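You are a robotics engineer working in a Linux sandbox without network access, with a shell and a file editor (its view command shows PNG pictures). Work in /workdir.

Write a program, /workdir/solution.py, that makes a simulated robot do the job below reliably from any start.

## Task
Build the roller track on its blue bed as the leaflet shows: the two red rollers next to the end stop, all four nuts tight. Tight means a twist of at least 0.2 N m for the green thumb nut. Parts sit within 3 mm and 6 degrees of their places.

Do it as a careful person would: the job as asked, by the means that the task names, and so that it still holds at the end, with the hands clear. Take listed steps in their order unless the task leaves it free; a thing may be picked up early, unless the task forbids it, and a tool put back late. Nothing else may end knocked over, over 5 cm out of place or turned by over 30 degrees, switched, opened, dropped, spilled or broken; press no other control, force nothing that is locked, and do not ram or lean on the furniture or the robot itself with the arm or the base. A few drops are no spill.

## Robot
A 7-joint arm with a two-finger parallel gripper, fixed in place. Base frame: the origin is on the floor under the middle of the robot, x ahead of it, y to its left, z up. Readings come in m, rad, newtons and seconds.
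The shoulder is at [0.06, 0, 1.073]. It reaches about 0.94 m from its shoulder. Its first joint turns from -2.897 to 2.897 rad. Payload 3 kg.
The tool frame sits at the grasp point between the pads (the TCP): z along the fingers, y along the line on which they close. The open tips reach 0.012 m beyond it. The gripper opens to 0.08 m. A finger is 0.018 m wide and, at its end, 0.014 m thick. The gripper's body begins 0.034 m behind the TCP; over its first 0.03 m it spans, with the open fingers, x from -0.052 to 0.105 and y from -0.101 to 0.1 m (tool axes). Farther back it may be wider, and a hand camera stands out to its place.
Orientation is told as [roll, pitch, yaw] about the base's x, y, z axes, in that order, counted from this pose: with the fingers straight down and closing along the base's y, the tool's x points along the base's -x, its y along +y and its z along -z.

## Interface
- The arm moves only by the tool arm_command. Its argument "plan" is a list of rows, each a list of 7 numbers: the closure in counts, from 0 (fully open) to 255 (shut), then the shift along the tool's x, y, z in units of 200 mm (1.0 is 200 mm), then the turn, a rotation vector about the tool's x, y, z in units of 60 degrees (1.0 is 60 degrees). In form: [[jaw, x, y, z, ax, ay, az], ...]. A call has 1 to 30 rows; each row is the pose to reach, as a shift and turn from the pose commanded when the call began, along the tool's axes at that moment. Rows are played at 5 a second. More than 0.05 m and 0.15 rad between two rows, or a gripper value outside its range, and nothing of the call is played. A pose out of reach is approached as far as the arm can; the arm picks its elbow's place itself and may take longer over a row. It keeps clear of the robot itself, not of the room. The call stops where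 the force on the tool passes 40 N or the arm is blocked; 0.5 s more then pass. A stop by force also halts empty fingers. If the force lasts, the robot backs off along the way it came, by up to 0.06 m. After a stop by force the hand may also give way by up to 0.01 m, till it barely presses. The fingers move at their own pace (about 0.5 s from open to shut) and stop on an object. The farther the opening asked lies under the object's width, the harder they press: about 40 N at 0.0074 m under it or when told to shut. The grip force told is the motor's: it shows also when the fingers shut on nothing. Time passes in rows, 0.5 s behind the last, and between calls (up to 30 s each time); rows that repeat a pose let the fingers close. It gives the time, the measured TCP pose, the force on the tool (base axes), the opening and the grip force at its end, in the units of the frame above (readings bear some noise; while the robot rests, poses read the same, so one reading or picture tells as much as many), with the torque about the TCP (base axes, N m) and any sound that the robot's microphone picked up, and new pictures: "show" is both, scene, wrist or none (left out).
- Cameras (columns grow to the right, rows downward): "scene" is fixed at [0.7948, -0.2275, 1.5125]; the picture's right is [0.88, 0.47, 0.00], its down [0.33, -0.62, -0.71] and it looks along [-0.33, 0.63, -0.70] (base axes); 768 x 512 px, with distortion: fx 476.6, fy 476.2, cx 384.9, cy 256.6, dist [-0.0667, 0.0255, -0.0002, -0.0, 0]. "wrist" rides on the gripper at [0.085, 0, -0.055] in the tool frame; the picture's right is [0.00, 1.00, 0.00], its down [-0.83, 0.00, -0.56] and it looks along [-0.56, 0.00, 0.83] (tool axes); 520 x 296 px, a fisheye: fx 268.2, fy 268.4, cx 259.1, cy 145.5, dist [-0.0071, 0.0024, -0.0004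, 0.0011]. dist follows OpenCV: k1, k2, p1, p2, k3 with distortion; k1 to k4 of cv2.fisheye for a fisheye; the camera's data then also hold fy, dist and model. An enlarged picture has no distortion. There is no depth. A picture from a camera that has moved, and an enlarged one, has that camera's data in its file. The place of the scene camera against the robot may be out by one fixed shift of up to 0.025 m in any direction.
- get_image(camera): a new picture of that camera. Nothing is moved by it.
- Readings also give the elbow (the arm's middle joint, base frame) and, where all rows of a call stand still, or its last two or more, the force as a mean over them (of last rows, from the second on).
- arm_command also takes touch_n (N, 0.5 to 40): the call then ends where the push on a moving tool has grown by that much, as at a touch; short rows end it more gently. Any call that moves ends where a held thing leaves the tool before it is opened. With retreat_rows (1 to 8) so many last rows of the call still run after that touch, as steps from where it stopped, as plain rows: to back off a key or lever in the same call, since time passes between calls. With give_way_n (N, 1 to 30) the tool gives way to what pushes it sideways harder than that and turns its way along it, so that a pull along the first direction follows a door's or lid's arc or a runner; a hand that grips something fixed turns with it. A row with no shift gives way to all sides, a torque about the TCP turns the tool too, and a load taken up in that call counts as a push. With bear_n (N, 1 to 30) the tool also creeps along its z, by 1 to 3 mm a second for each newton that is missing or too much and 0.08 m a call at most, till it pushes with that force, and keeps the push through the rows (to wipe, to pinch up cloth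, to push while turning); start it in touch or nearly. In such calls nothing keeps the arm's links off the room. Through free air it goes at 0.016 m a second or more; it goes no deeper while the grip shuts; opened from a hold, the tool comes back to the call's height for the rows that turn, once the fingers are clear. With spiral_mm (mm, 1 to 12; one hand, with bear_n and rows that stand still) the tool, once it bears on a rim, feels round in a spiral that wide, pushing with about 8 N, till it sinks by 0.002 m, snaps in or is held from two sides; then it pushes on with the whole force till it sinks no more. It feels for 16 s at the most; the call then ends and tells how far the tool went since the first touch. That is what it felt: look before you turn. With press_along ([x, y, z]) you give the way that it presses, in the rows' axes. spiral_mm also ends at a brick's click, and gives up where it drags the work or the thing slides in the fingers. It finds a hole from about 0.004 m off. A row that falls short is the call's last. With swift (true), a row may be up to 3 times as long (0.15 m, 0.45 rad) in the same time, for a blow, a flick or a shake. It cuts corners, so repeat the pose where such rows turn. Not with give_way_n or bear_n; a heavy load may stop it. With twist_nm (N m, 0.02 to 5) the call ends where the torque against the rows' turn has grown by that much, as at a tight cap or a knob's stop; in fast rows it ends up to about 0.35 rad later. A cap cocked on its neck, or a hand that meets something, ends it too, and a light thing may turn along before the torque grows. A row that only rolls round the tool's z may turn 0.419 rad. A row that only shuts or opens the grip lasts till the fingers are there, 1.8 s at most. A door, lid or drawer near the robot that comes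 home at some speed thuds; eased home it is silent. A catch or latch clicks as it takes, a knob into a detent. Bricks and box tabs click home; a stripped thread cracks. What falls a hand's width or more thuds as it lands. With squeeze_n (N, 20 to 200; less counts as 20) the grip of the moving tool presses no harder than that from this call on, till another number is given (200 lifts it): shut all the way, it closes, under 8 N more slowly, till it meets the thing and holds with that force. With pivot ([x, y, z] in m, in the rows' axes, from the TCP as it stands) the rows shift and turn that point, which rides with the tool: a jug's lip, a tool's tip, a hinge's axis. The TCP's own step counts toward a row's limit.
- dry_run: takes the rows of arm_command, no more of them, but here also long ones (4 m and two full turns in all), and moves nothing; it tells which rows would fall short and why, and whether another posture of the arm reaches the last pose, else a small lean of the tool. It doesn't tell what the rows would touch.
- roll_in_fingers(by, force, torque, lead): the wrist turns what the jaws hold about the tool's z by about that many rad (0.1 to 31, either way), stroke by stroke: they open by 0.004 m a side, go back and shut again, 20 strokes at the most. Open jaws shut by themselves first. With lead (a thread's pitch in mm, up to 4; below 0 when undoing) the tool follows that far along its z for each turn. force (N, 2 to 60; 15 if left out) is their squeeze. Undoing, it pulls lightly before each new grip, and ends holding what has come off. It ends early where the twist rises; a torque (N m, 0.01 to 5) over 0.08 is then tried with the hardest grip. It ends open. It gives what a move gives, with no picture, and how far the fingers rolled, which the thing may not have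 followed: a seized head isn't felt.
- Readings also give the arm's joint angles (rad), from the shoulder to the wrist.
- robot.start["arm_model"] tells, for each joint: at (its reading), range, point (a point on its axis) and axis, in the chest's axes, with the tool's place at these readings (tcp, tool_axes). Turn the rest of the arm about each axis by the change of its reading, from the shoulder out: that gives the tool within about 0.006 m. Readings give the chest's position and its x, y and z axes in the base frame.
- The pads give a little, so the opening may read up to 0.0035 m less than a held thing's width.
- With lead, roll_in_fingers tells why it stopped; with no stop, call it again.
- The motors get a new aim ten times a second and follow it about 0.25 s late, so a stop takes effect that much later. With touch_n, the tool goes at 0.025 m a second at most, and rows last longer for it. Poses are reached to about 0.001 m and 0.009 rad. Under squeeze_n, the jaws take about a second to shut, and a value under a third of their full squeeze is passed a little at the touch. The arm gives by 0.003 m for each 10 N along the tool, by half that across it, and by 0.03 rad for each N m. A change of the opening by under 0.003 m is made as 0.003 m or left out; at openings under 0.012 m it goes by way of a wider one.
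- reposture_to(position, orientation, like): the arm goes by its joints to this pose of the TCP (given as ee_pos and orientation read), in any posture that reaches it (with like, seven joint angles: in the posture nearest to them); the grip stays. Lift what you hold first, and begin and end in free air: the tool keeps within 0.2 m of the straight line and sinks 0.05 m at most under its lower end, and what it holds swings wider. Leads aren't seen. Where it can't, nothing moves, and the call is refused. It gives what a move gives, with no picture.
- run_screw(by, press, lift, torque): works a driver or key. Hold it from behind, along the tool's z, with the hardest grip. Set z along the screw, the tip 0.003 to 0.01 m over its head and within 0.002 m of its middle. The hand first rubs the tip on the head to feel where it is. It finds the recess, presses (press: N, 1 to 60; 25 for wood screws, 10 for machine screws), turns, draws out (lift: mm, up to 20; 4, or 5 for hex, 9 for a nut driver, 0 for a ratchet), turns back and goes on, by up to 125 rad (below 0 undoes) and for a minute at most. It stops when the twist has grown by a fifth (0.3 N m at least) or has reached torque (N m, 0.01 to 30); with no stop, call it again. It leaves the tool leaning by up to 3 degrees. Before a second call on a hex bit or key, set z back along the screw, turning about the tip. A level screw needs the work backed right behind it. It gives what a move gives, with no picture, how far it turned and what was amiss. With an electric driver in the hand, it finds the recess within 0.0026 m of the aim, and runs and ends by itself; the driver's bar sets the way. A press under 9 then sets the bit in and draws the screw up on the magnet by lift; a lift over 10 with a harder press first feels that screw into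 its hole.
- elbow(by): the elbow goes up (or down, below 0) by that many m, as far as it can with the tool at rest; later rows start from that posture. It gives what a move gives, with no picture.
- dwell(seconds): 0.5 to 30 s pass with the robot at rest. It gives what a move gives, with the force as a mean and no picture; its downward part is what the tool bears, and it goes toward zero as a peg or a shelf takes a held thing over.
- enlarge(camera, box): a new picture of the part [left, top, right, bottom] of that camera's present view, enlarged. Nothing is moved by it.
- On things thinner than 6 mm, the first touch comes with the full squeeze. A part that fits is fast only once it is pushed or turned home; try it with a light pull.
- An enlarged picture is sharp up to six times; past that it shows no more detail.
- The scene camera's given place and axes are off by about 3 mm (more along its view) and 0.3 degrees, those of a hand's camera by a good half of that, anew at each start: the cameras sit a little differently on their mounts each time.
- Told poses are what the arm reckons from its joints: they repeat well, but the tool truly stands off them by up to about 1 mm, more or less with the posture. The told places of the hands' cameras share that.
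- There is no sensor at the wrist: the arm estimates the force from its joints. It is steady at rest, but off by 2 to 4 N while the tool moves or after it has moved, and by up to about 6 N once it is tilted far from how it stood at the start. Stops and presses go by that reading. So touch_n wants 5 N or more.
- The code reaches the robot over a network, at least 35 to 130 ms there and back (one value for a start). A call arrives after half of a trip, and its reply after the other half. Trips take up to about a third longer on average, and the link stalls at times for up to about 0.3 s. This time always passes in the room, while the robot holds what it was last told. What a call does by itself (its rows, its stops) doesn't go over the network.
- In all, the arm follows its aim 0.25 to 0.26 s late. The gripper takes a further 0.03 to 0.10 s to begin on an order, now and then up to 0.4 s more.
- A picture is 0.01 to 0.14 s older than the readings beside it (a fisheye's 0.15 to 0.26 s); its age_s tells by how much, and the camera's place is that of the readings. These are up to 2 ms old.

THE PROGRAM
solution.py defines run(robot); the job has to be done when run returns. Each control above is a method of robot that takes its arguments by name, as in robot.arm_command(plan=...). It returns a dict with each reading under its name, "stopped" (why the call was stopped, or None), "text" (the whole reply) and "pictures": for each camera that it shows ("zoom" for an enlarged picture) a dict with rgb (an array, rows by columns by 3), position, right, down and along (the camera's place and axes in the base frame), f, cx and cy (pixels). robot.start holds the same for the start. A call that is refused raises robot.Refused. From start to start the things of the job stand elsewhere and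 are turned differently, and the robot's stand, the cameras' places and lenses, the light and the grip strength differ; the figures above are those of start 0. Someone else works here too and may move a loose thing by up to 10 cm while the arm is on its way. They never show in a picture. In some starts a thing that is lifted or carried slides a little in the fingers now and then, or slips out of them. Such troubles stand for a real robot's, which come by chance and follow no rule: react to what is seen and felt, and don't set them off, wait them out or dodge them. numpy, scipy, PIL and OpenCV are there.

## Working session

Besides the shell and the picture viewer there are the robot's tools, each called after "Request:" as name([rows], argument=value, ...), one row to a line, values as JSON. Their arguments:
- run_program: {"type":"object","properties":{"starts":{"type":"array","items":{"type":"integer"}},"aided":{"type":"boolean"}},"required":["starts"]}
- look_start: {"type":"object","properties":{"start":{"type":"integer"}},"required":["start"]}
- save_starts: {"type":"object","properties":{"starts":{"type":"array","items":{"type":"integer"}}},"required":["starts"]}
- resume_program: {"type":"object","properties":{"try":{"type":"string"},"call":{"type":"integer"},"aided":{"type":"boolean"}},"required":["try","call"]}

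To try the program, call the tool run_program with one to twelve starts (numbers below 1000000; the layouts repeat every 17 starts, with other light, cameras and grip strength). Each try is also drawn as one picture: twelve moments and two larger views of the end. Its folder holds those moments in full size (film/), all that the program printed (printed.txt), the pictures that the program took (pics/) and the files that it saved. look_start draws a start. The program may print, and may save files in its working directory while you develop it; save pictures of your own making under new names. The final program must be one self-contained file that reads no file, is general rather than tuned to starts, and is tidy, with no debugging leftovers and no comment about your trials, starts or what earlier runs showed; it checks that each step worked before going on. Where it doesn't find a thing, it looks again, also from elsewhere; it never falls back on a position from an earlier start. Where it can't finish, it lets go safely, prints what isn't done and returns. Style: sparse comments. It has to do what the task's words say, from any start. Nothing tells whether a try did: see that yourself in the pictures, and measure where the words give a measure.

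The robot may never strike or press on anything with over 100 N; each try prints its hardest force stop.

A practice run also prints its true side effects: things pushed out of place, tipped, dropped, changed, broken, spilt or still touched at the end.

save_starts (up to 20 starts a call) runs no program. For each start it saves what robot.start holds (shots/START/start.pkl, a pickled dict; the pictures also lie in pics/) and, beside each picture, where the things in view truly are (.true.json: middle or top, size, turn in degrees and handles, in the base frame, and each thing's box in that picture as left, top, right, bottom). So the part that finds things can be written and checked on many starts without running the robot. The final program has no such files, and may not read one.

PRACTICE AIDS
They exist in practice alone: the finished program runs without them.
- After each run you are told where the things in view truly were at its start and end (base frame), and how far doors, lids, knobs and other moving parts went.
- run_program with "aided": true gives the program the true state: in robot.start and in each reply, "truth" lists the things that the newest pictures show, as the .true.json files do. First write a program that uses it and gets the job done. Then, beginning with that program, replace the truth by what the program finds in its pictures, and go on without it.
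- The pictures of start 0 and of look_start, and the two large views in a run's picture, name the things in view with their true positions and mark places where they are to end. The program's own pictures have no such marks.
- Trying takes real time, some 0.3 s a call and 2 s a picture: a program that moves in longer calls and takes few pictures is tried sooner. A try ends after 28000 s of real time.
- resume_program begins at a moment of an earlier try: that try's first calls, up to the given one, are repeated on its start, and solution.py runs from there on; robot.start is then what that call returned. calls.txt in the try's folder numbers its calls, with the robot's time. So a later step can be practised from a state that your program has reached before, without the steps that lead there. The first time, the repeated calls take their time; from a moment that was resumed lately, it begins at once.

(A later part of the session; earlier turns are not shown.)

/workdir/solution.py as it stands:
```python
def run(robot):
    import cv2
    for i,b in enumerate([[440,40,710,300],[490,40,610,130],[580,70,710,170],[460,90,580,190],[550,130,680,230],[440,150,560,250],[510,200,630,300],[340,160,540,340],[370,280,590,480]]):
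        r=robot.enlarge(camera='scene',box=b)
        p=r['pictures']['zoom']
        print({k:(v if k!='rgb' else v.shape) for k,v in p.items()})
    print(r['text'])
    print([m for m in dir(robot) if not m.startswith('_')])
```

Request:
run_program(starts=[3])

```text
start 3: the program ran to its end; ended at 1 s after 9 calls; force stops 0; side effects: none; picture: runs/002_start3/film.png
truly, at the start (base frame, m): track bed middle [0.435, 0.502, 0.783], turned -44.0 degrees; steel roller middle [0.099, 0.65, 0.764], turned -134.0 degrees; steel roller middle [0.294, 0.851, 0.764], turned -134.0 degrees; steel roller middle [0.177, 0.731, 0.764], turned -134.0 degrees; steel roller middle [0.216, 0.771, 0.764], turned -134.0 degrees; red brake roller middle [0.138, 0.69, 0.764], turned -134.0 degrees; red brake roller middle [0.255, 0.811, 0.764], turned -134.0 degrees; keeper bar middle [0.266, 0.34, 0.753], turned -46.0 degrees; yellow guide rail middle [0.316, 0.389, 0.756], turned -46.0 degrees; keeper bar middle [0.291, 0.364, 0.753], turned -46.0 degrees; yellow guide rail middle [0.217, 0.61, 0.746], turned 41.0 degrees; short spacer middle [0.443, 0.152, 0.749], turned -6.0 degrees; short spacer middle [0.564, 0.549, 0.749], turned 66.0 degrees; short spacer middle [0.56, 0.329, 0.749], turned -154.0 degrees; short spacer middle [0.48, 0.126, 0.749], turned 20.0 degrees; end stop middle [0.612, 0.175, 0.77], turned -144.0 degrees
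truly, at the end (base frame, m): track bed middle [0.435, 0.502, 0.783], turned -44.0 degrees; steel roller middle [0.099, 0.65, 0.764], turned -134.0 degrees; steel roller middle [0.294, 0.851, 0.764], turned -134.0 degrees; steel roller middle [0.177, 0.731, 0.764], turned -134.0 degrees; steel roller middle [0.216, 0.771, 0.764], turned -134.0 degrees; red brake roller middle [0.138, 0.69, 0.764], turned -134.0 degrees; red brake roller middle [0.255, 0.811, 0.764], turned -134.0 degrees; keeper bar middle [0.266, 0.34, 0.753], turned -46.0 degrees; yellow guide rail middle [0.316, 0.389, 0.756], turned -46.0 degrees; keeper bar middle [0.291, 0.364, 0.753], turned -46.0 degrees; yellow guide rail middle [0.217, 0.61, 0.746], turned 41.0 degrees; short spacer middle [0.443, 0.152, 0.749], turned -6.0 degrees; short spacer middle [0.564, 0.549, 0.749], turned 66.0 degrees; short spacer middle [0.56, 0.329, 0.749], turned -154.0 degrees; short spacer middle [0.48, 0.126, 0.749], turned 20.0 degrees; end stop middle [0.612, 0.175, 0.77], turned -144.0 degrees
{'position': array([ 0.5388, -0.2836,  1.5089]), 'right': array([0.9702, 0.2423, 0.    ]), 'down': array([ 0.1697, -0.6794, -0.7138]), 'along': array([-0.1729,  0.6926, -0.7003]), 'f': 1163.8, 'cx': 10.8, 'cy': 426.8, 'age_s': 0.023, 'rgb': (512, 768, 3)}
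{'position': array([ 0.5388, -0.2836,  1.5089]), 'right': array([0.9702, 0.2423, 0.    ]), 'down': array([ 0.1697, -0.6794, -0.7138]), 'along': array([-0.1729,  0.6926, -0.7003]), 'f': 3331.8, 'cx': -536.2, 'cy': 1212.5, 'age_s': 0.016, 'rgb': (512, 768, 3)}
{'position': array([ 0.5388, -0.2836,  1.5089]), 'right': array([0.9702, 0.2423, 0.    ]), 'down': array([ 0.1697, -0.6794, -0.7138]), 'along': array([-0.1729,  0.6926, -0.7003]), 'f': 2991.4, 'cx': -923.5, 'cy': 943.6, 'age_s': 0.043, 'rgb': (512, 768, 3)}
{'position': array([ 0.5388, -0.2836,  1.5089]), 'right': array([0.9702, 0.2423, 0.    ]), 'down': array([ 0.1697, -0.6794, -0.7138]), 'along': array([-0.1729,  0.6926, -0.7003]), 'f': 3042.8, 'cx': -300.9, 'cy': 847.5, 'age_s': 0.027, 'rgb': (512, 768, 3)}
{'position': array([ 0.5388, -0.2836,  1.5089]), 'right': array([0.9702, 0.2423, 0.    ]), 'down': array([ 0.1697, -0.6794, -0.7138]), 'along': array([-0.1729,  0.6926, -0.7003]), 'f': 3035.4, 'cx': -784.5, 'cy': 646.1, 'age_s': 0.044, 'rgb': (512, 768, 3)}
{'position': array([ 0.5388, -0.2836,  1.5089]), 'right': array([0.9702, 0.2423, 0.    ]), 'down': array([ 0.1697, -0.6794, -0.7138]), 'along': array([-0.1729,  0.6926, -0.7003]), 'f': 3073.0, 'cx': -203.6, 'cy': 545.3, 'age_s': 0.035, 'rgb': (512, 768, 3)}
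{'position': array([ 0.5388, -0.2836,  1.5089]), 'right': array([0.9702, 0.2423, 0.    ]), 'down': array([ 0.1697, -0.6794, -0.7138]), 'along': array([-0.1729,  0.6926, -0.7003]), 'f': 3062.9, 'cx': -560.2, 'cy': 289.7, 'age_s': 0.028, 'rgb': (512, 768, 3)}
{'position': array([ 0.5388, -0.2836,  1.5089]), 'right': array([0.9702, 0.2423, 0.    ]), 'down': array([ 0.1697, -0.6794, -0.7138]), 'along': array([-0.1729,  0.6926, -0.7003]), 'f': 1711.1, 'cx': 227.1, 'cy': 274.6, 'age_s': 0.032, 'rgb': (512, 768, 3)}
{'position': array([ 0.5388, -0.2836,  1.5089]), 'right': array([0.9702, 0.2423, 0.    ]), 'down': array([ 0.1697, -0.6794, -0.7138]), 'along': array([-0.1729,  0.6926, -0.7003]), 'f': 1521.4, 'cx': 141.0, 'cy': -59.0, 'age_s': 0.049, 'rgb': (512, 768, 3)}
2.51 times; it has an f, cx and cy of its own
['Refused', 'start']
```

```bash
cd /workdir; ls -R runs | head -50; cat runs/002_start3/calls.txt
```

```text
runs:
002_start3

runs/002_start3:
calls.txt
film
film.png
pics
printed.txt
solution.py

runs/002_start3/film:
00_0s.png
01_0s.png
02_0s.png
03_0s.png
04_0s.png
05_0s.png
06_1s.png
07_1s.png
08_1s.png
09_1s.png
10_1s.png
11_1s.png

runs/002_start3/pics:
000_scene.json
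000_scene.png
000_wrist.json
000_wrist.png
001_zoom.json
001_zoom.png
002_zoom.json
002_zoom.png
003_zoom.json
003_zoom.png
004_zoom.json
004_zoom.png
005_zoom.json
005_zoom.png
006_zoom.json
006_zoom.png
007_zoom.json
007_zoom.png
008_zoom.json
008_zoom.png
009_zoom.json
009_zoom.png
1 0.1 s enlarge
2 0.1 s enlarge
3 0.2 s enlarge
4 0.3 s enlarge
5 0.3 s enlarge
6 0.5 s enlarge
7 0.6 s enlarge
8 0.6 s enlarge
9 0.7 s enlarge
```

```bash
cd /workdir; python3 -c "
import cv2, numpy as np
a=[cv2.imread(f'runs/002_start3/pics/00{i}_zoom.png') for i in range(2,10)]
cv2.imwrite('tmp/a.png',np.vstack([np.hstack(a[0:2]),np.hstack(a[2:4]),np.hstack(a[4:6])]))
cv2.imwrite('tmp/b.png',np.hstack(a[6:8]))"
```

```text
(no output)
```

View /workdir/tmp/a.png

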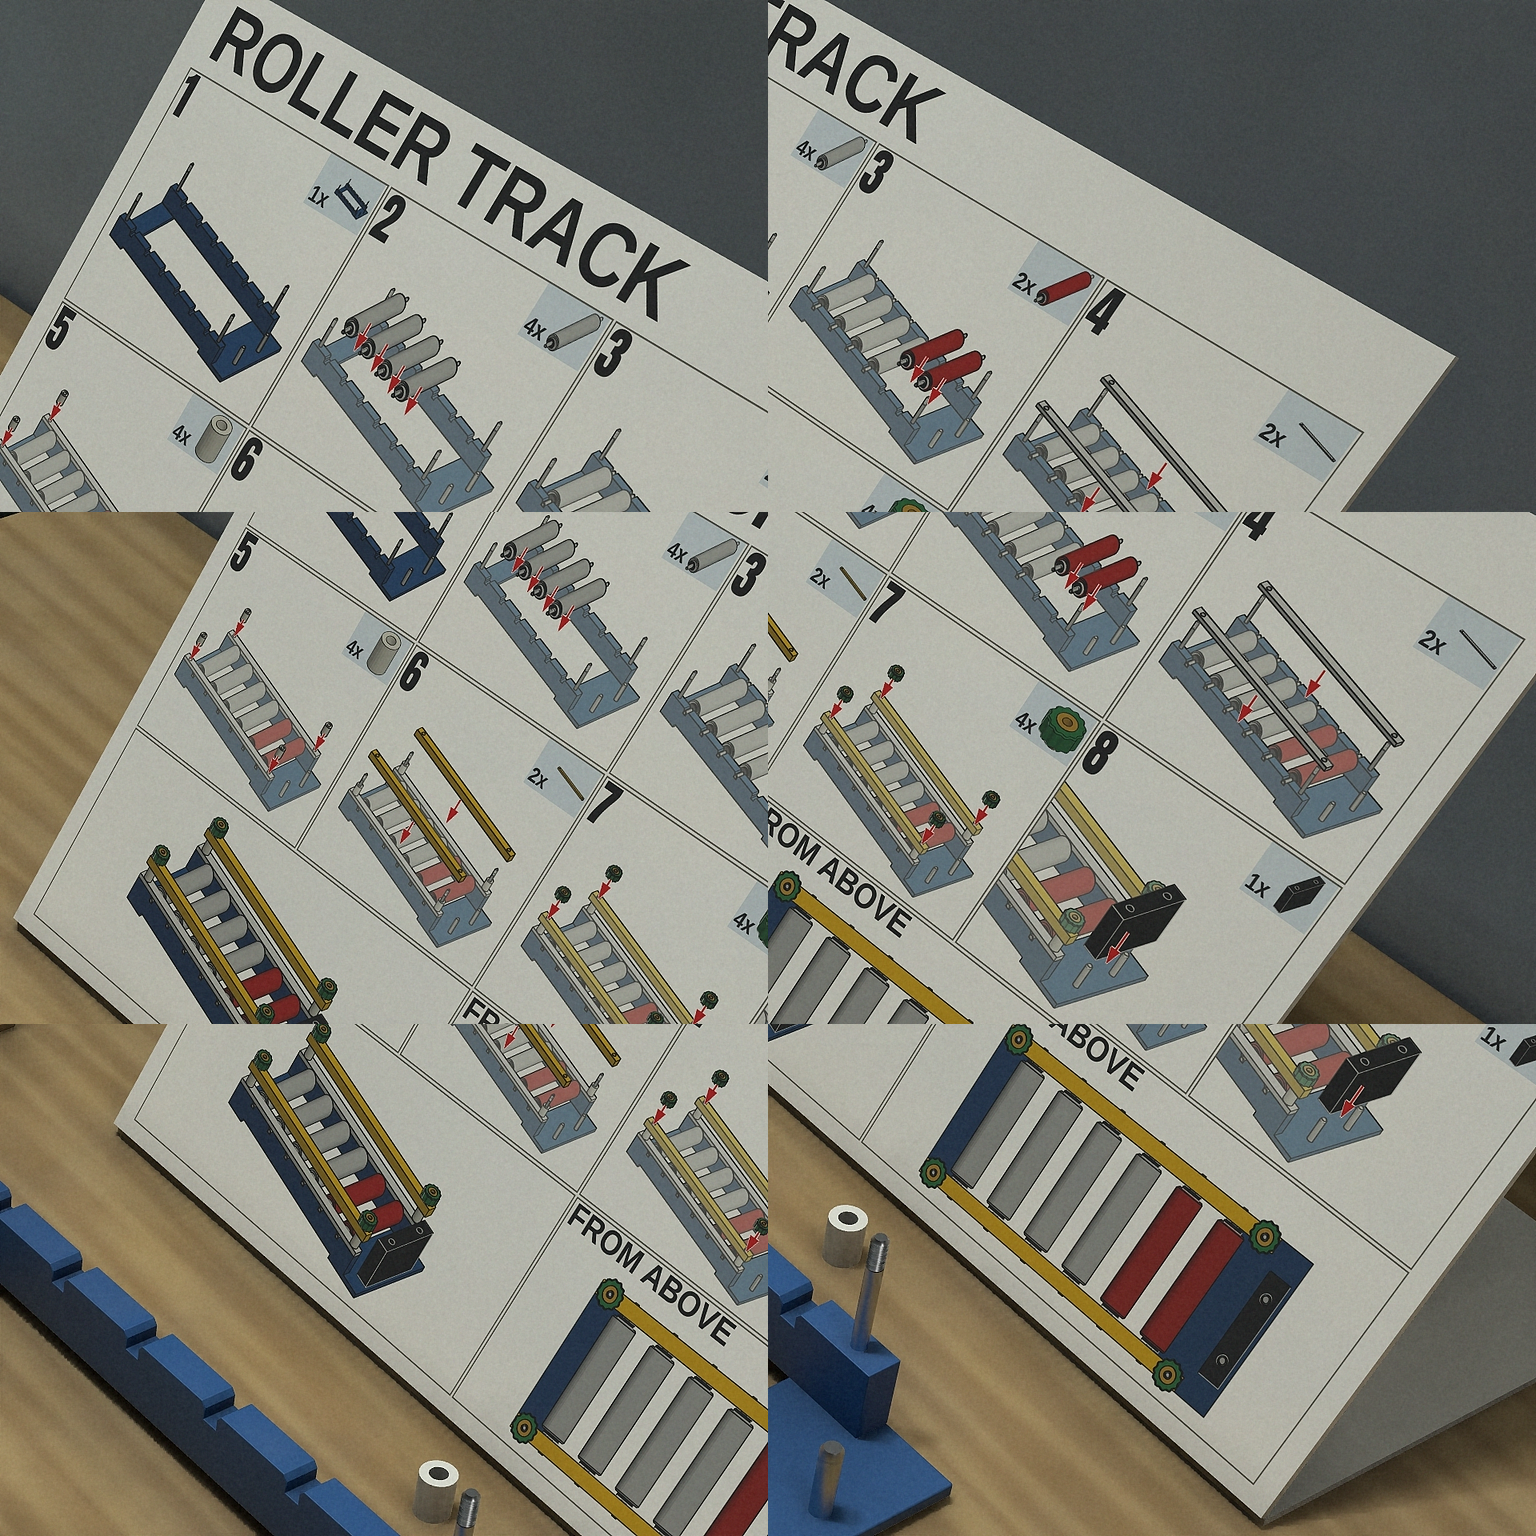

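View /workdir/tmp/b.png

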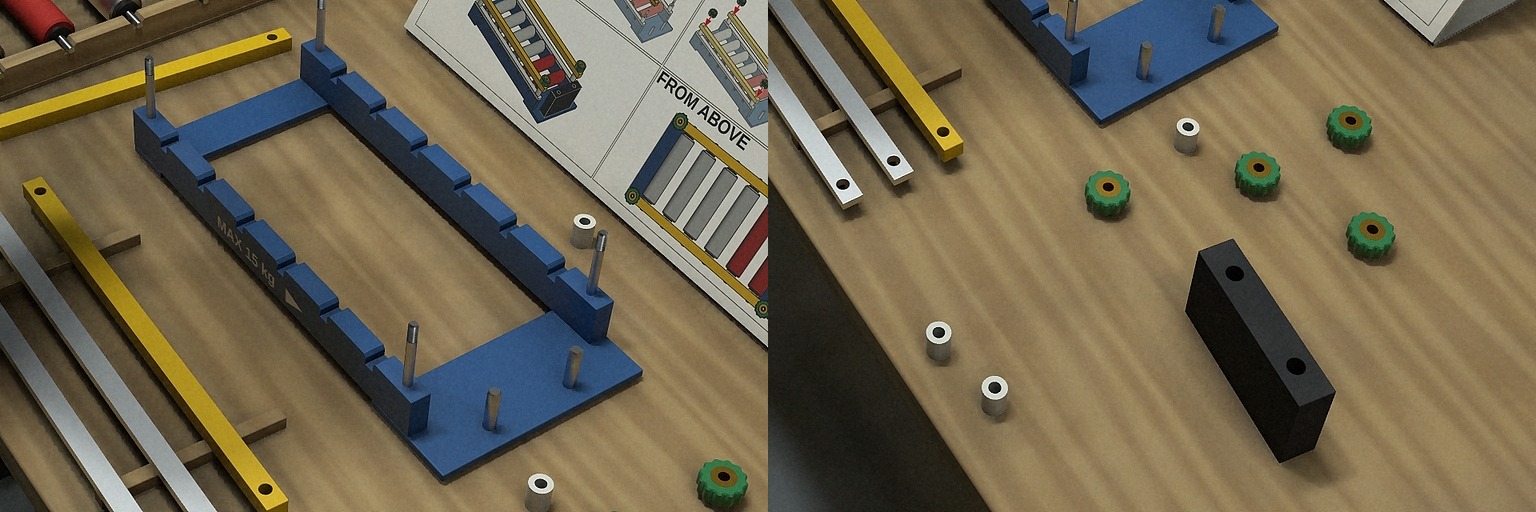

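```bash
cd /workdir; mkdir -p dev; cat > dev/lib0.py <<'E'
import math, pickle
import numpy as np, cv2
from scipy.spatial.transform import Rotation as Rot, Slerp
R0=np.diag([-1.,1.,-1.])
def rot(yaw,pitch=0.,roll=0.):
    return Rot.from_euler('z',yaw).as_matrix()@Rot.from_euler('xy',[roll,pitch]).as_matrix()@R0
class Arm:
    def __init__(s,robot):
        s.r=robot; s.jaw=0; s.log=[]; s.take(robot.start)
    def take(s,rep):
        s.rep=rep
        if 'ee_pos' in rep:
            s.p=np.array(rep['ee_pos']); s.R=Rot.from_euler('xyz',rep['orientation']).as_matrix()@R0
        return rep
    def row(s,p,R,jaw):
        return [jaw,*(s.R.T@(p-s.p)/0.2),*(Rot.from_matrix(s.R.T@R).as_rotvec()/(math.pi/3))]
    def go(s,p,R=None,opening=None,step=0.045,hold=0,**kw):
        p=np.array(p,float); R=s.R if R is None else R
        if opening is not None: s.jaw=float(np.clip(255*(1-opening/0.08),0,255))
        rv=Rot.from_matrix(s.R.T@R).as_rotvec()
        n=max(1,math.ceil(max(np.linalg.norm(p-s.p)/step,np.linalg.norm(rv)/0.14)))
        rows=[s.row(s.p+(p-s.p)*k/n,s.R@Rot.from_rotvec(rv*k/n).as_matrix(),s.jaw) for k in range(1,n+1)]
        rows+= [rows[-1]]*hold
        rep=s.take(s.r.arm_command(plan=[[float(v) for v in r] for r in rows],**kw))
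        e=s.p-p; er=Rot.from_matrix(s.R@R.T).as_rotvec()
        print('go',np.round(p,4),'err mm',np.round(e*1e3,1),'mrad',np.round(er*1e3,1),'F',rep['ft_force'],'T',rep['ft_torque'],'op',rep['opening'],rep['grip_force'],rep['stopped'],'t',rep['time'])
        return rep
    def pic(s,cam='wrist',box=None):
        r=s.r.get_image(camera=cam) if box is None else s.r.enlarge(camera=cam,box=[int(b) for b in box])
        p=r['pictures'][cam if box is None else 'zoom']
        s.log.append(dict(p,ee=s.p.copy(),R=s.R.copy(),cam=cam,box=box,q=s.rep.get('joint angles'),opening=s.rep.get('opening')))
        s.last=r
        return p
    def save(s):
        pickle.dump(s.log,open('log.pkl','wb'))
def proj(c,X):
    X=np.atleast_2d(X)-c['position']
    x,y,z=X@c['right'],X@c['down'],X@c['along']
    a,b=x/z,y/z
    if c.get('model')=='fisheye':
        r=np.hypot(x,y); t=np.arctan2(r,z); k=c['dist']
        td=t*(1+k[0]*t**2+k[1]*t**4+k[2]*t**6+k[3]*t**8)
        a,b=x*td/np.maximum(r,1e-9),y*td/np.maximum(r,1e-9)
    elif c.get('model')=='radial':
        k=c['dist']; r2=a*a+b*b; g=1+k[0]*r2+k[1]*r2**2+k[4]*r2**3
        a,b=a*g+2*k[2]*a*b+k[3]*(r2+2*a*a),b*g+k[2]*(r2+2*b*b)+2*k[3]*a*b
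    return np.c_[c['f']*a+c['cx'],c.get('fy',c['f'])*b+c['cy']]
def truth(robot,name):
    return [t for t in robot.start['truth']['things'] if name in t['name']] if isinstance(robot.start['truth'],dict) else [t for t in robot.start['truth'] if name in t['name']]
E
cat > dev/e1.py <<'E'
def run(robot):
    a=Arm(robot)
    print(type(robot.start['truth']), str(robot.start['truth'])[:300])
    b=truth(robot,'bed')[0]; c=np.array(b['centre']); yaw=math.radians(b['yaw'])
    u=np.array([math.cos(yaw),math.sin(yaw),0]); v=np.array([-u[1],u[0],0])
    def B(x,y,z): return np.array([c[0],c[1],0.74+z])+x*u+y*v
    R=rot(yaw+math.pi/2)
    r=a.go(B(0,-0.02,0.25),R); print(r['text'])
    a.go(B(0,-0.02,0.25),R)
    p=a.pic(); print(a.last['text'], a.last.keys())
    p=a.pic(box=[100,0,420,182]); print({k:(v if k!='rgb' else v.shape) for k,v in p.items()})
    p=a.pic(box=[0,0,100,100]); print({k:(v if k!='rgb' else v.shape) for k,v in p.items()})
    for x in (-0.13,0,0.13):
        a.go(B(x,0.0,0.13),R); a.go(B(x,0.0,0.13),R)
        a.pic(); a.pic(box=[160,0,360,114]); a.pic(box=[160,100,360,214])
    print(a.last.get('truth'))
    a.go(B(0.3,0.0,0.2),R); a.pic(); print(a.last.get('truth'))
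    a.go(B(0.3,0.0,0.2),R,opening=0.014,hold=3); a.pic();a.pic('scene')
    a.save()
E
cat dev/lib0.py dev/e1.py > solution.py
```

```text
(no output)
```

Request:
run_program(starts=[3], aided=true)

```text
start 3: the program ran to its end; ended at 12 s after 25 calls; force stops 0; side effects: none; picture: runs/003_start3/film.png
truly, at the start (base frame, m): track bed middle [0.435, 0.502, 0.783], turned -44.0 degrees; steel roller middle [0.099, 0.65, 0.764], turned -134.0 degrees; steel roller middle [0.294, 0.851, 0.764], turned -134.0 degrees; steel roller middle [0.177, 0.731, 0.764], turned -134.0 degrees; steel roller middle [0.216, 0.771, 0.764], turned -134.0 degrees; red brake roller middle [0.138, 0.69, 0.764], turned -134.0 degrees; red brake roller middle [0.255, 0.811, 0.764], turned -134.0 degrees; keeper bar middle [0.266, 0.34, 0.753], turned -46.0 degrees; yellow guide rail middle [0.316, 0.389, 0.756], turned -46.0 degrees; keeper bar middle [0.291, 0.364, 0.753], turned -46.0 degrees; yellow guide rail middle [0.217, 0.61, 0.746], turned 41.0 degrees; short spacer middle [0.443, 0.152, 0.749], turned -6.0 degrees; short spacer middle [0.564, 0.549, 0.749], turned 66.0 degrees; short spacer middle [0.56, 0.329, 0.749], turned -154.0 degrees; short spacer middle [0.48, 0.126, 0.749], turned 20.0 degrees; end stop middle [0.612, 0.175, 0.77], turned -144.0 degrees
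truly, at the end (base frame, m): track bed middle [0.435, 0.502, 0.783], turned -44.0 degrees; steel roller middle [0.099, 0.65, 0.764], turned -134.0 degrees; steel roller middle [0.294, 0.851, 0.764], turned -134.0 degrees; steel roller middle [0.177, 0.731, 0.764], turned -134.0 degrees; steel roller middle [0.216, 0.771, 0.764], turned -134.0 degrees; red brake roller middle [0.138, 0.69, 0.764], turned -134.0 degrees; red brake roller middle [0.255, 0.811, 0.764], turned -134.0 degrees; keeper bar middle [0.266, 0.34, 0.753], turned -46.0 degrees; yellow guide rail middle [0.316, 0.389, 0.756], turned -46.0 degrees; keeper bar middle [0.291, 0.364, 0.753], turned -46.0 degrees; yellow guide rail middle [0.217, 0.61, 0.746], turned 41.0 degrees; short spacer middle [0.443, 0.152, 0.749], turned -6.0 degrees; short spacer middle [0.564, 0.549, 0.749], turned 66.0 degrees; short spacer middle [0.56, 0.329, 0.749], turned -154.0 degrees; short spacer middle [0.48, 0.126, 0.749], turned 20.0 degrees; end stop middle [0.612, 0.175, 0.77], turned -144.0 degrees
 0.8] T [-0.18, -0.21, 0.06] op 0.08 0.1 None t 10.7
[{'name': 'track bed', 'centre': [0.435, 0.502, 0.783], 'size': [0.343, 0.15, 0.087], 'yaw': -44.0, 'tilt': 0, 'foot_top_z': [0.74, 0.827]}, {'name': 'steel roller', 'centre': [0.099, 0.65, 0.764], 'size': [0.028, 0.028, 0.152], 'yaw': -134.0, 'tilt': 90, 'foot_top_z': [0.747, 0.78]}, {'name': 'steel roller', 'centre': [0.294, 0.851, 0.764], 'size': [0.028, 0.028, 0.152], 'yaw': -134.0, 'tilt': 90, 'foot_top_z': [0.747, 0.78]}, {'name': 'steel roller', 'centre': [0.177, 0.731, 0.764], 'size': [0.028, 0.028, 0.152], 'yaw': -134.0, 'tilt': 90, 'foot_top_z': [0.747, 0.78]}, {'name': 'steel roller', 'centre': [0.216, 0.771, 0.764], 'size': [0.028, 0.028, 0.152], 'yaw':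 -134.0, 'tilt': 90, 'foot_top_z': [0.747, 0.78]}, {'name': 'red brake roller', 'centre': [0.138, 0.69, 0.764], 'size': [0.028, 0.028, 0.152], 'yaw': -134.0, 'tilt': 90, 'foot_top_z': [0.747, 0.78]}, {'name': 'red brake roller', 'centre': [0.255, 0.811, 0.764], 'size': [0.028, 0.028, 0.152], 'yaw': -134.0, 'tilt': 90, 'foot_top_z': [0.747, 0.78]}, {'name': 'keeper bar', 'centre': [0.266, 0.34, 0.753], 'size': [0.31, 0.014, 0.006], 'yaw': -46.0, 'tilt': 0, 'foot_top_z': [0.75, 0.756]}, {'name': 'yellow guide rail', 'centre': [0.316, 0.389, 0.756], 'size': [0.31, 0.014, 0.012], 'yaw': -46.0, 'tilt': 0, 'foot_top_z': [0.75, 0.762]}, {'name': 'keeper bar', 'centre': [0.291, 0.364, 0.753], 'size': [0.31, 0.014, 0.006], 'yaw': -46.0, 'tilt': 0, 'foot_top_z': [0.75, 0.756]}, {'name': 'yellow guide rail', 'centre': [0.217, 0.61, 0.746], 'size': [0.31, 0.014, 0.012], 'yaw': 41.0, 'tilt': 0, 'foot_top_z': [0.74, 0.752]}, {'name': 'short spacer', 'centre': [0.443, 0.152, 0.749], 'size': [0.014, 0.014, 0.018], 'yaw': -6.0, 'tilt': 0, 'foot_top_z': [0.74, 0.758]}, {'name': 'short spacer', 'centre': [0.564, 0.549, 0.749], 'size': [0.014, 0.014, 0.018], 'yaw': 66.0, 'tilt': 0, 'foot_top_z': [0.74, 0.758]}, {'name': 'short spacer', 'centre': [0.56, 0.329, 0.749], 'size': [0.014, 0.014, 0.018], 'yaw': -154.0, 'tilt': 0, 'foot_top_z': [0.74, 0.758]}, {'name': 'short spacer', 'centre': [0.48, 0.126, 0.749], 'size': [0.014, 0.014, 0.018], 'yaw': 20.0, 'tilt': 0, 'foot_top_z': [0.74, 0.758]}, {'name': 'end stop', 'centre': [0.612, 0.175, 0.77], 'size': [0.022, 0.1, 0.06], 'yaw': -144.0, 'tilt': 0, 'foot_top_z': [0.74, 0.8]}]
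go [0.6508 0.2936 0.94  ] err mm [ 0.7 -0.2 -0.1] mrad [-4.9 -2.2 -6.8] F [-0.3, 0.5, -0.7] T [-0.23, -0.08, -0.12] op 0.0141 0.1 None t 12.1
```

```bash
cd /workdir; cut -c1-420 runs/003_start3/printed.txt; ls runs/003_start3; cat > dev/mont.py <<'E'
import sys,cv2,numpy as np,pickle
def mont(ims,out,cols=3,labels=None):
    h=max(i.shape[0] for i in ims); w=max(i.shape[1] for i in ims)
    rows=(len(ims)+cols-1)//cols
    M=np.zeros((rows*h,cols*w,3),np.uint8)
    for k,i in enumerate(ims):
        M[k//cols*h:k//cols*h+i.shape[0],k%cols*w:k%cols*w+i.shape[1]]=i
        cv2.putText(M,str(labels[k] if labels else k),(k%cols*w+4,k//cols*h+16),0,0.55,(0,255,255),2)
    cv2.imwrite(out,M)
if __name__=='__main__':
    L=pickle.load(open(sys.argv[1],'rb'))
    idx=eval(sys.argv[2]) if len(sys.argv)>2 else range(len(L))
    idx=list(idx)
    mont([L[i]['rgb'][...,::-1] for i in idx],'tmp/a.png',int(sys.argv[3]) if len(sys.argv)>3 else 3,idx)
E
python3 dev/mont.py runs/003_start3/log.pkl "range(14)"
```

```text
<class 'list'> [{'name': 'track bed', 'centre': [0.435, 0.502, 0.783], 'size': [0.343, 0.15, 0.087], 'yaw': -44.0, 'tilt': 0, 'foot_top_z': [0.74, 0.827]}, {'name': 'steel roller', 'centre': [0.099, 0.65, 0.764], 'size': [0.028, 0.028, 0.152], 'yaw': -134.0, 'tilt': 90, 'foot_top_z': [0.747, 0.78]}, {'name': 'stee
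go [0.4211 0.4876 0.99  ] err mm [ 0.2 -0.1 -0.2] mrad [-5.   4.9  3.1] F [1.3, -0.5, -0.5] T [-0.15, 0.06, -0.09] op 0.08 0.1 None t 1.8
time: 1.8
ee_pos: [0.4213, 0.4875, 0.9898]
orientation: [0.0, 0.007, 0.806]
ft_force: [1.3, -0.5, -0.5]
ft_torque: [-0.15, 0.06, -0.09]
opening: 0.08
grip_force: 0.1
joint angles: [0.99, 0.262, -0.061, 1.939, 0.019, 0.948, 0.113]
elbow: [0.1527, 0.132, 1.3568]
joints allow a turn about the tool's z of: [2.094, -3.84]
chest position: [0.0001, -0.0001, 1.0731]
chest axes: [[1.0, 0.0, 0.0001], [0.0, 1.0, 0.0001], [-0.0001, -0.0001, 1.0]]
go [0.4211 0.4876 0.99  ] err mm [-0.  -0.2  0.4] mrad [ 6.4 -3.4  0.2] F [0.6, -0.5, 0.4] T [-0.13, -0.07, 0.01] op 0.08 0.1 None t 2.5
taken dict_keys(['stopped', 'text', 'taken', 'truth', 'pictures'])
{'position': array([0.363 , 0.4258, 1.0454]), 'right': array([-7.182e-01,  6.959e-01, -1.000e-04]), 'down': array([0.5728, 0.5913, 0.5677]), 'along': array([ 0.3951,  0.4077, -0.8233]), 'f': 335.1, 'cx': 257.8, 'cy': 351.8, 'age_s': 0.198, 'rgb': (520, 520, 3)}
{'position': array([0.363 , 0.4257, 1.0454]), 'right': array([-7.182e-01,  6.959e-01, -1.000e-04]), 'down': array([0.5729, 0.5913, 0.5677]), 'along': array([ 0.3951,  0.4077, -0.8233]), 'f': 481.9, 'cx': 849.5, 'cy': 545.3, 'age_s': 0.225, 'rgb': (520, 520, 3)}
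go [0.3415 0.5923 0.87  ] err mm [ 0.3 -0.2 -0.2] mrad [-1.3 -4.3 -3.9] F [0.1, 0.2, 0.5] T [-0.08, -0.1, 0.03] op 0.08 0.0 None t 4.0
go [0.3415 0.5923 0.87  ] err mm [-0.6  0.8 -0.6] mrad [ 1.4 -1.4 -1.9] F [1.1, 0.0, 0.4] T [-0.08, -0.02, -0.08] op 0.08 0.0 None t 4.8
go [0.435 0.502 0.87 ] err mm [ 0.  -0.2  0.5] mrad [1.3 8.5 0.1] F [-0.2, 2.0, 0.8] T [-0.37, -0.01, 0.0] op 0.08 0.1 None t 6.2
go [0.435 0.502 0.87 ] err mm [0.4 0.2 0. ] mrad [-7.  -2.9 -1.8] F [0.8, 0.4, 0.5] T [-0.17, 0.03, 0.07] op 0.08 0.0 None t 6.9
go [0.5285 0.4117 0.87  ] err mm [ 0.3 -0.4 -0.9] mrad [4.9 2.2 3.2] F [0.4, 0.8, 0.2] T [-0.21, -0.06, -0.11] op 0.08 0.1 None t 8.2
go [0.5285 0.4117 0.87  ] err mm [0.2 0.9 0.7] mrad [2.8 0.1 1.2] F [-0.5, -0.2, -0.3] T [-0.07, -0.09, -0.13] op 0.08 0.1 None t 9.0
[{'name': 'track bed', 'centre': [0.435, 0.502, 0.783], 'size': [0.343, 0.15, 0.087], 'yaw': -44.0, 'tilt': 0, 'foot_top_z': [0.74, 0.827]}, {'name': 'steel roller', 'centre': [0.099, 0.65, 0.764], 'size': [0.028, 0.028, 0.152], 'yaw': -134.0, 'tilt': 90, 'foot_top_z': [0.747, 0.78]}, {'name': 'steel roller', 'centre': [0.294, 0.851, 0.764], 'size': [0.028, 0.028, 0.152], 'yaw': -134.0, 'tilt': 90, 'foot_top_z': [0.7
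go [0.6508 0.2936 0.94  ] err mm [-0.6 -0.2  0.3] mrad [0.  0.  3.1] F [-0.9, 1.3, 0.8] T [-0.18, -0.21, 0.06] op 0.08 0.1 None t 10.7
[{'name': 'track bed', 'centre': [0.435, 0.502, 0.783], 'size': [0.343, 0.15, 0.087], 'yaw': -44.0, 'tilt': 0, 'foot_top_z': [0.74, 0.827]}, {'name': 'steel roller', 'centre': [0.099, 0.65, 0.764], 'size': [0.028, 0.028, 0.152], 'yaw': -134.0, 'tilt': 90, 'foot_top_z': [0.747, 0.78]}, {'name': 'steel roller', 'centre': [0.294, 0.851, 0.764], 'size': [0.028, 0.028, 0.152], 'yaw': -134.0, 'tilt': 90, 'foot_top_z': [0.7
go [0.6508 0.2936 0.94  ] err mm [ 0.7 -0.2 -0.1] mrad [-4.9 -2.2 -6.8] F [-0.3, 0.5, -0.7] T [-0.23, -0.08, -0.12] op 0.0141 0.1 None t 12.1
calls.txt
film
film.png
log.pkl
pics
printed.txt
solution.py
```

View /workdir/tmp/a.png

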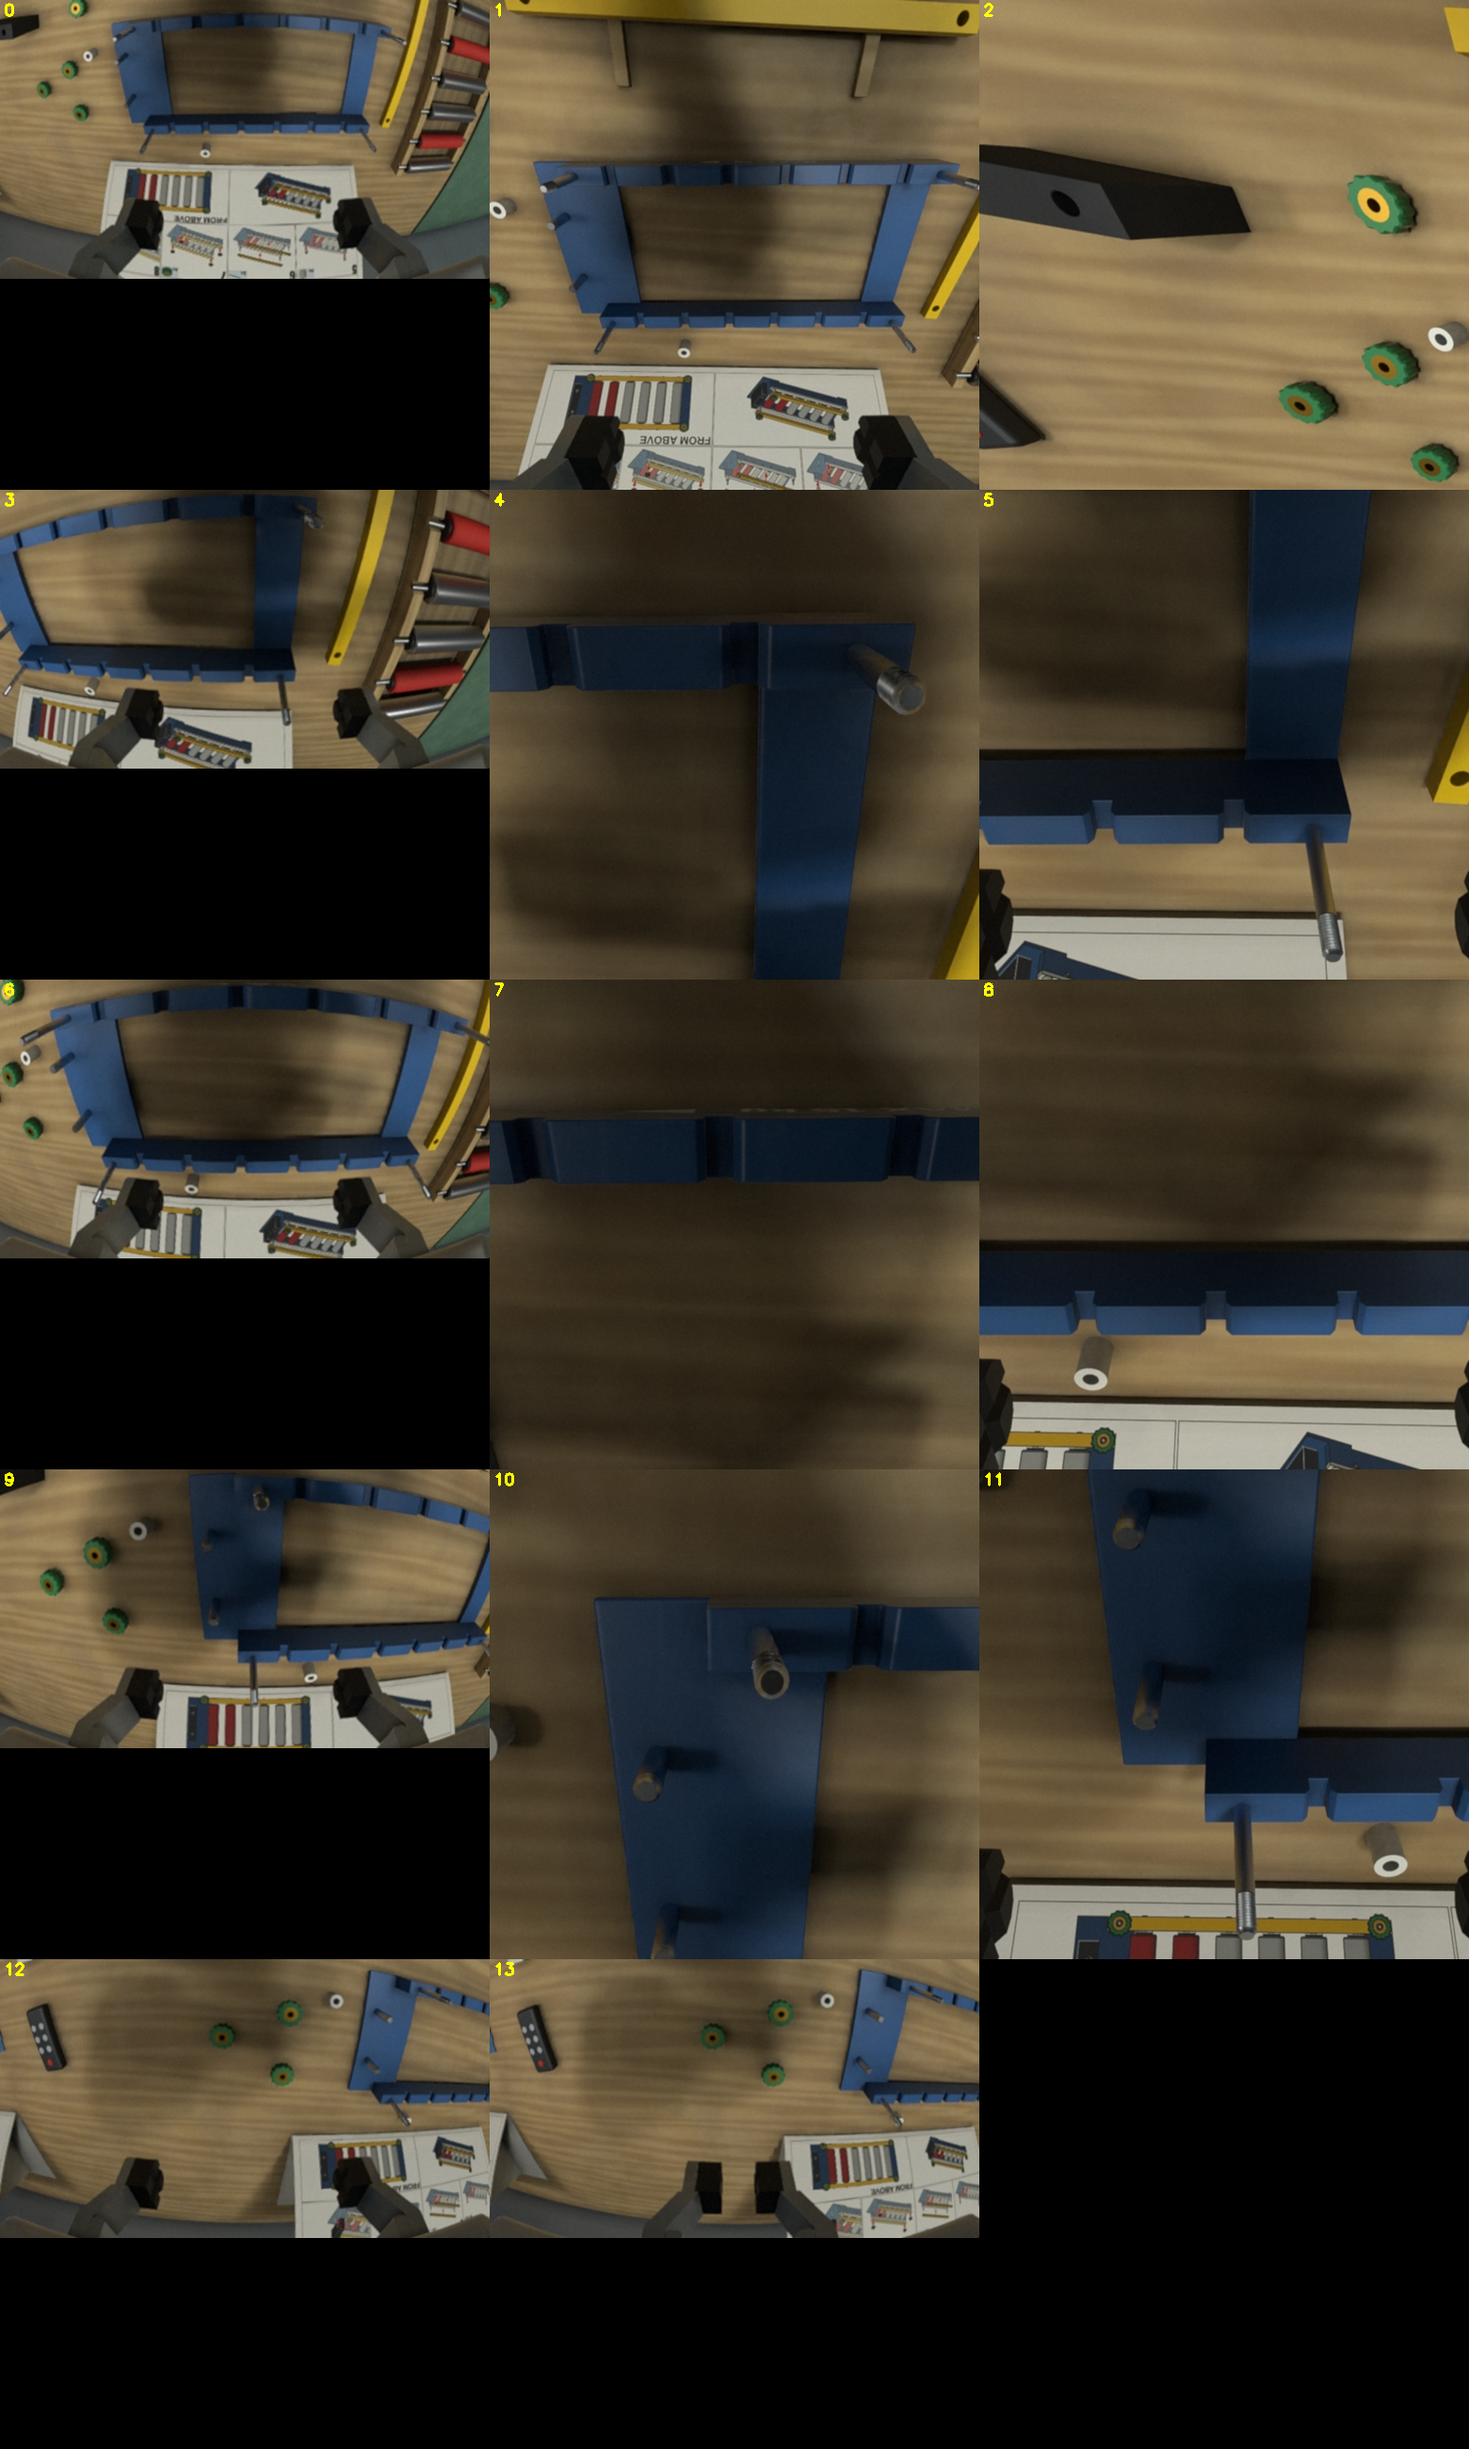

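```bash
cd /workdir; cat > dev/e2.py <<'E'
def run(robot):
    a=Arm(robot)
    b=truth(robot,'bed')[0]; c=np.array(b['centre']); yaw=math.radians(b['yaw'])
    u=np.array([math.cos(yaw),math.sin(yaw),0]); v=np.array([-u[1],u[0],0])
    def B(x,y,z): return np.array([c[0],c[1],0.74+z])+x*u+y*v
    R=rot(yaw+math.pi/2)
    P=B(0,-0.02,0.15)
    def show(tag,P,R):
        r=a.rep
        print(tag,'err',np.round((a.p-P)*1e3,1),np.round(Rot.from_matrix(a.R@R.T).as_rotvec()*1e3,1),r['joint angles'],r['ft_force'],r['time'])
    a.go(P,R)
    for k in range(3):
        a.take(robot.dwell(seconds=0.5)); show('dwell',P,R)
    for k in range(4):
        a.take(robot.arm_command(plan=[[0,0,0,0,0,0,0]])); show('zero',P,R)
    for k in range(3):
        a.take(robot.arm_command(plan=[[0,0,0,0,0,0,0]]*5)); show('zero5',P,R)
    for k in range(8):
        P=P+R[:,0]*0.0002
        a.take(robot.arm_command(plan=[[0,0.001,0,0,0,0,0]])); show('x.2',P,R)
    for k in range(8):
        P=P-R[:,0]*0.0002
        a.take(robot.arm_command(plan=[[0,-0.001,0,0,0,0,0]])); show('-x.2',P,R)
    for k in range(8):
        R=R@Rot.from_rotvec([0,0,0.002]).as_matrix()
        a.take(robot.arm_command(plan=[[0,0,0,0,0,0,0.002/(math.pi/3)]])); show('rz2',P,R)
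    for k in range(8):
        P=P+R[:,2]*0.002
        a.take(robot.arm_command(plan=[[0,0,0,0.01,0,0,0]])); show('z2',P,R)
    for k in range(8):
        s=(-1)**k
        P=P+R[:,1]*0.04*s
        a.take(robot.arm_command(plan=[[0,0,0.2*s,0,0,0,0]]+[[0,0,0.2*s,0,0,0,0]]*(k//2*2))); show('y40',P,R)
    for k in range(4):
        s=-(-1)**k
        P=P+R[:,2]*0.02*s
        a.take(robot.arm_command(plan=[[0,0,0,0.1*s,0,0,0]],touch_n=8)); show('z20 touch',P,R)
E
cat dev/lib0.py dev/e2.py > solution.py
```

```text
(no output)
```

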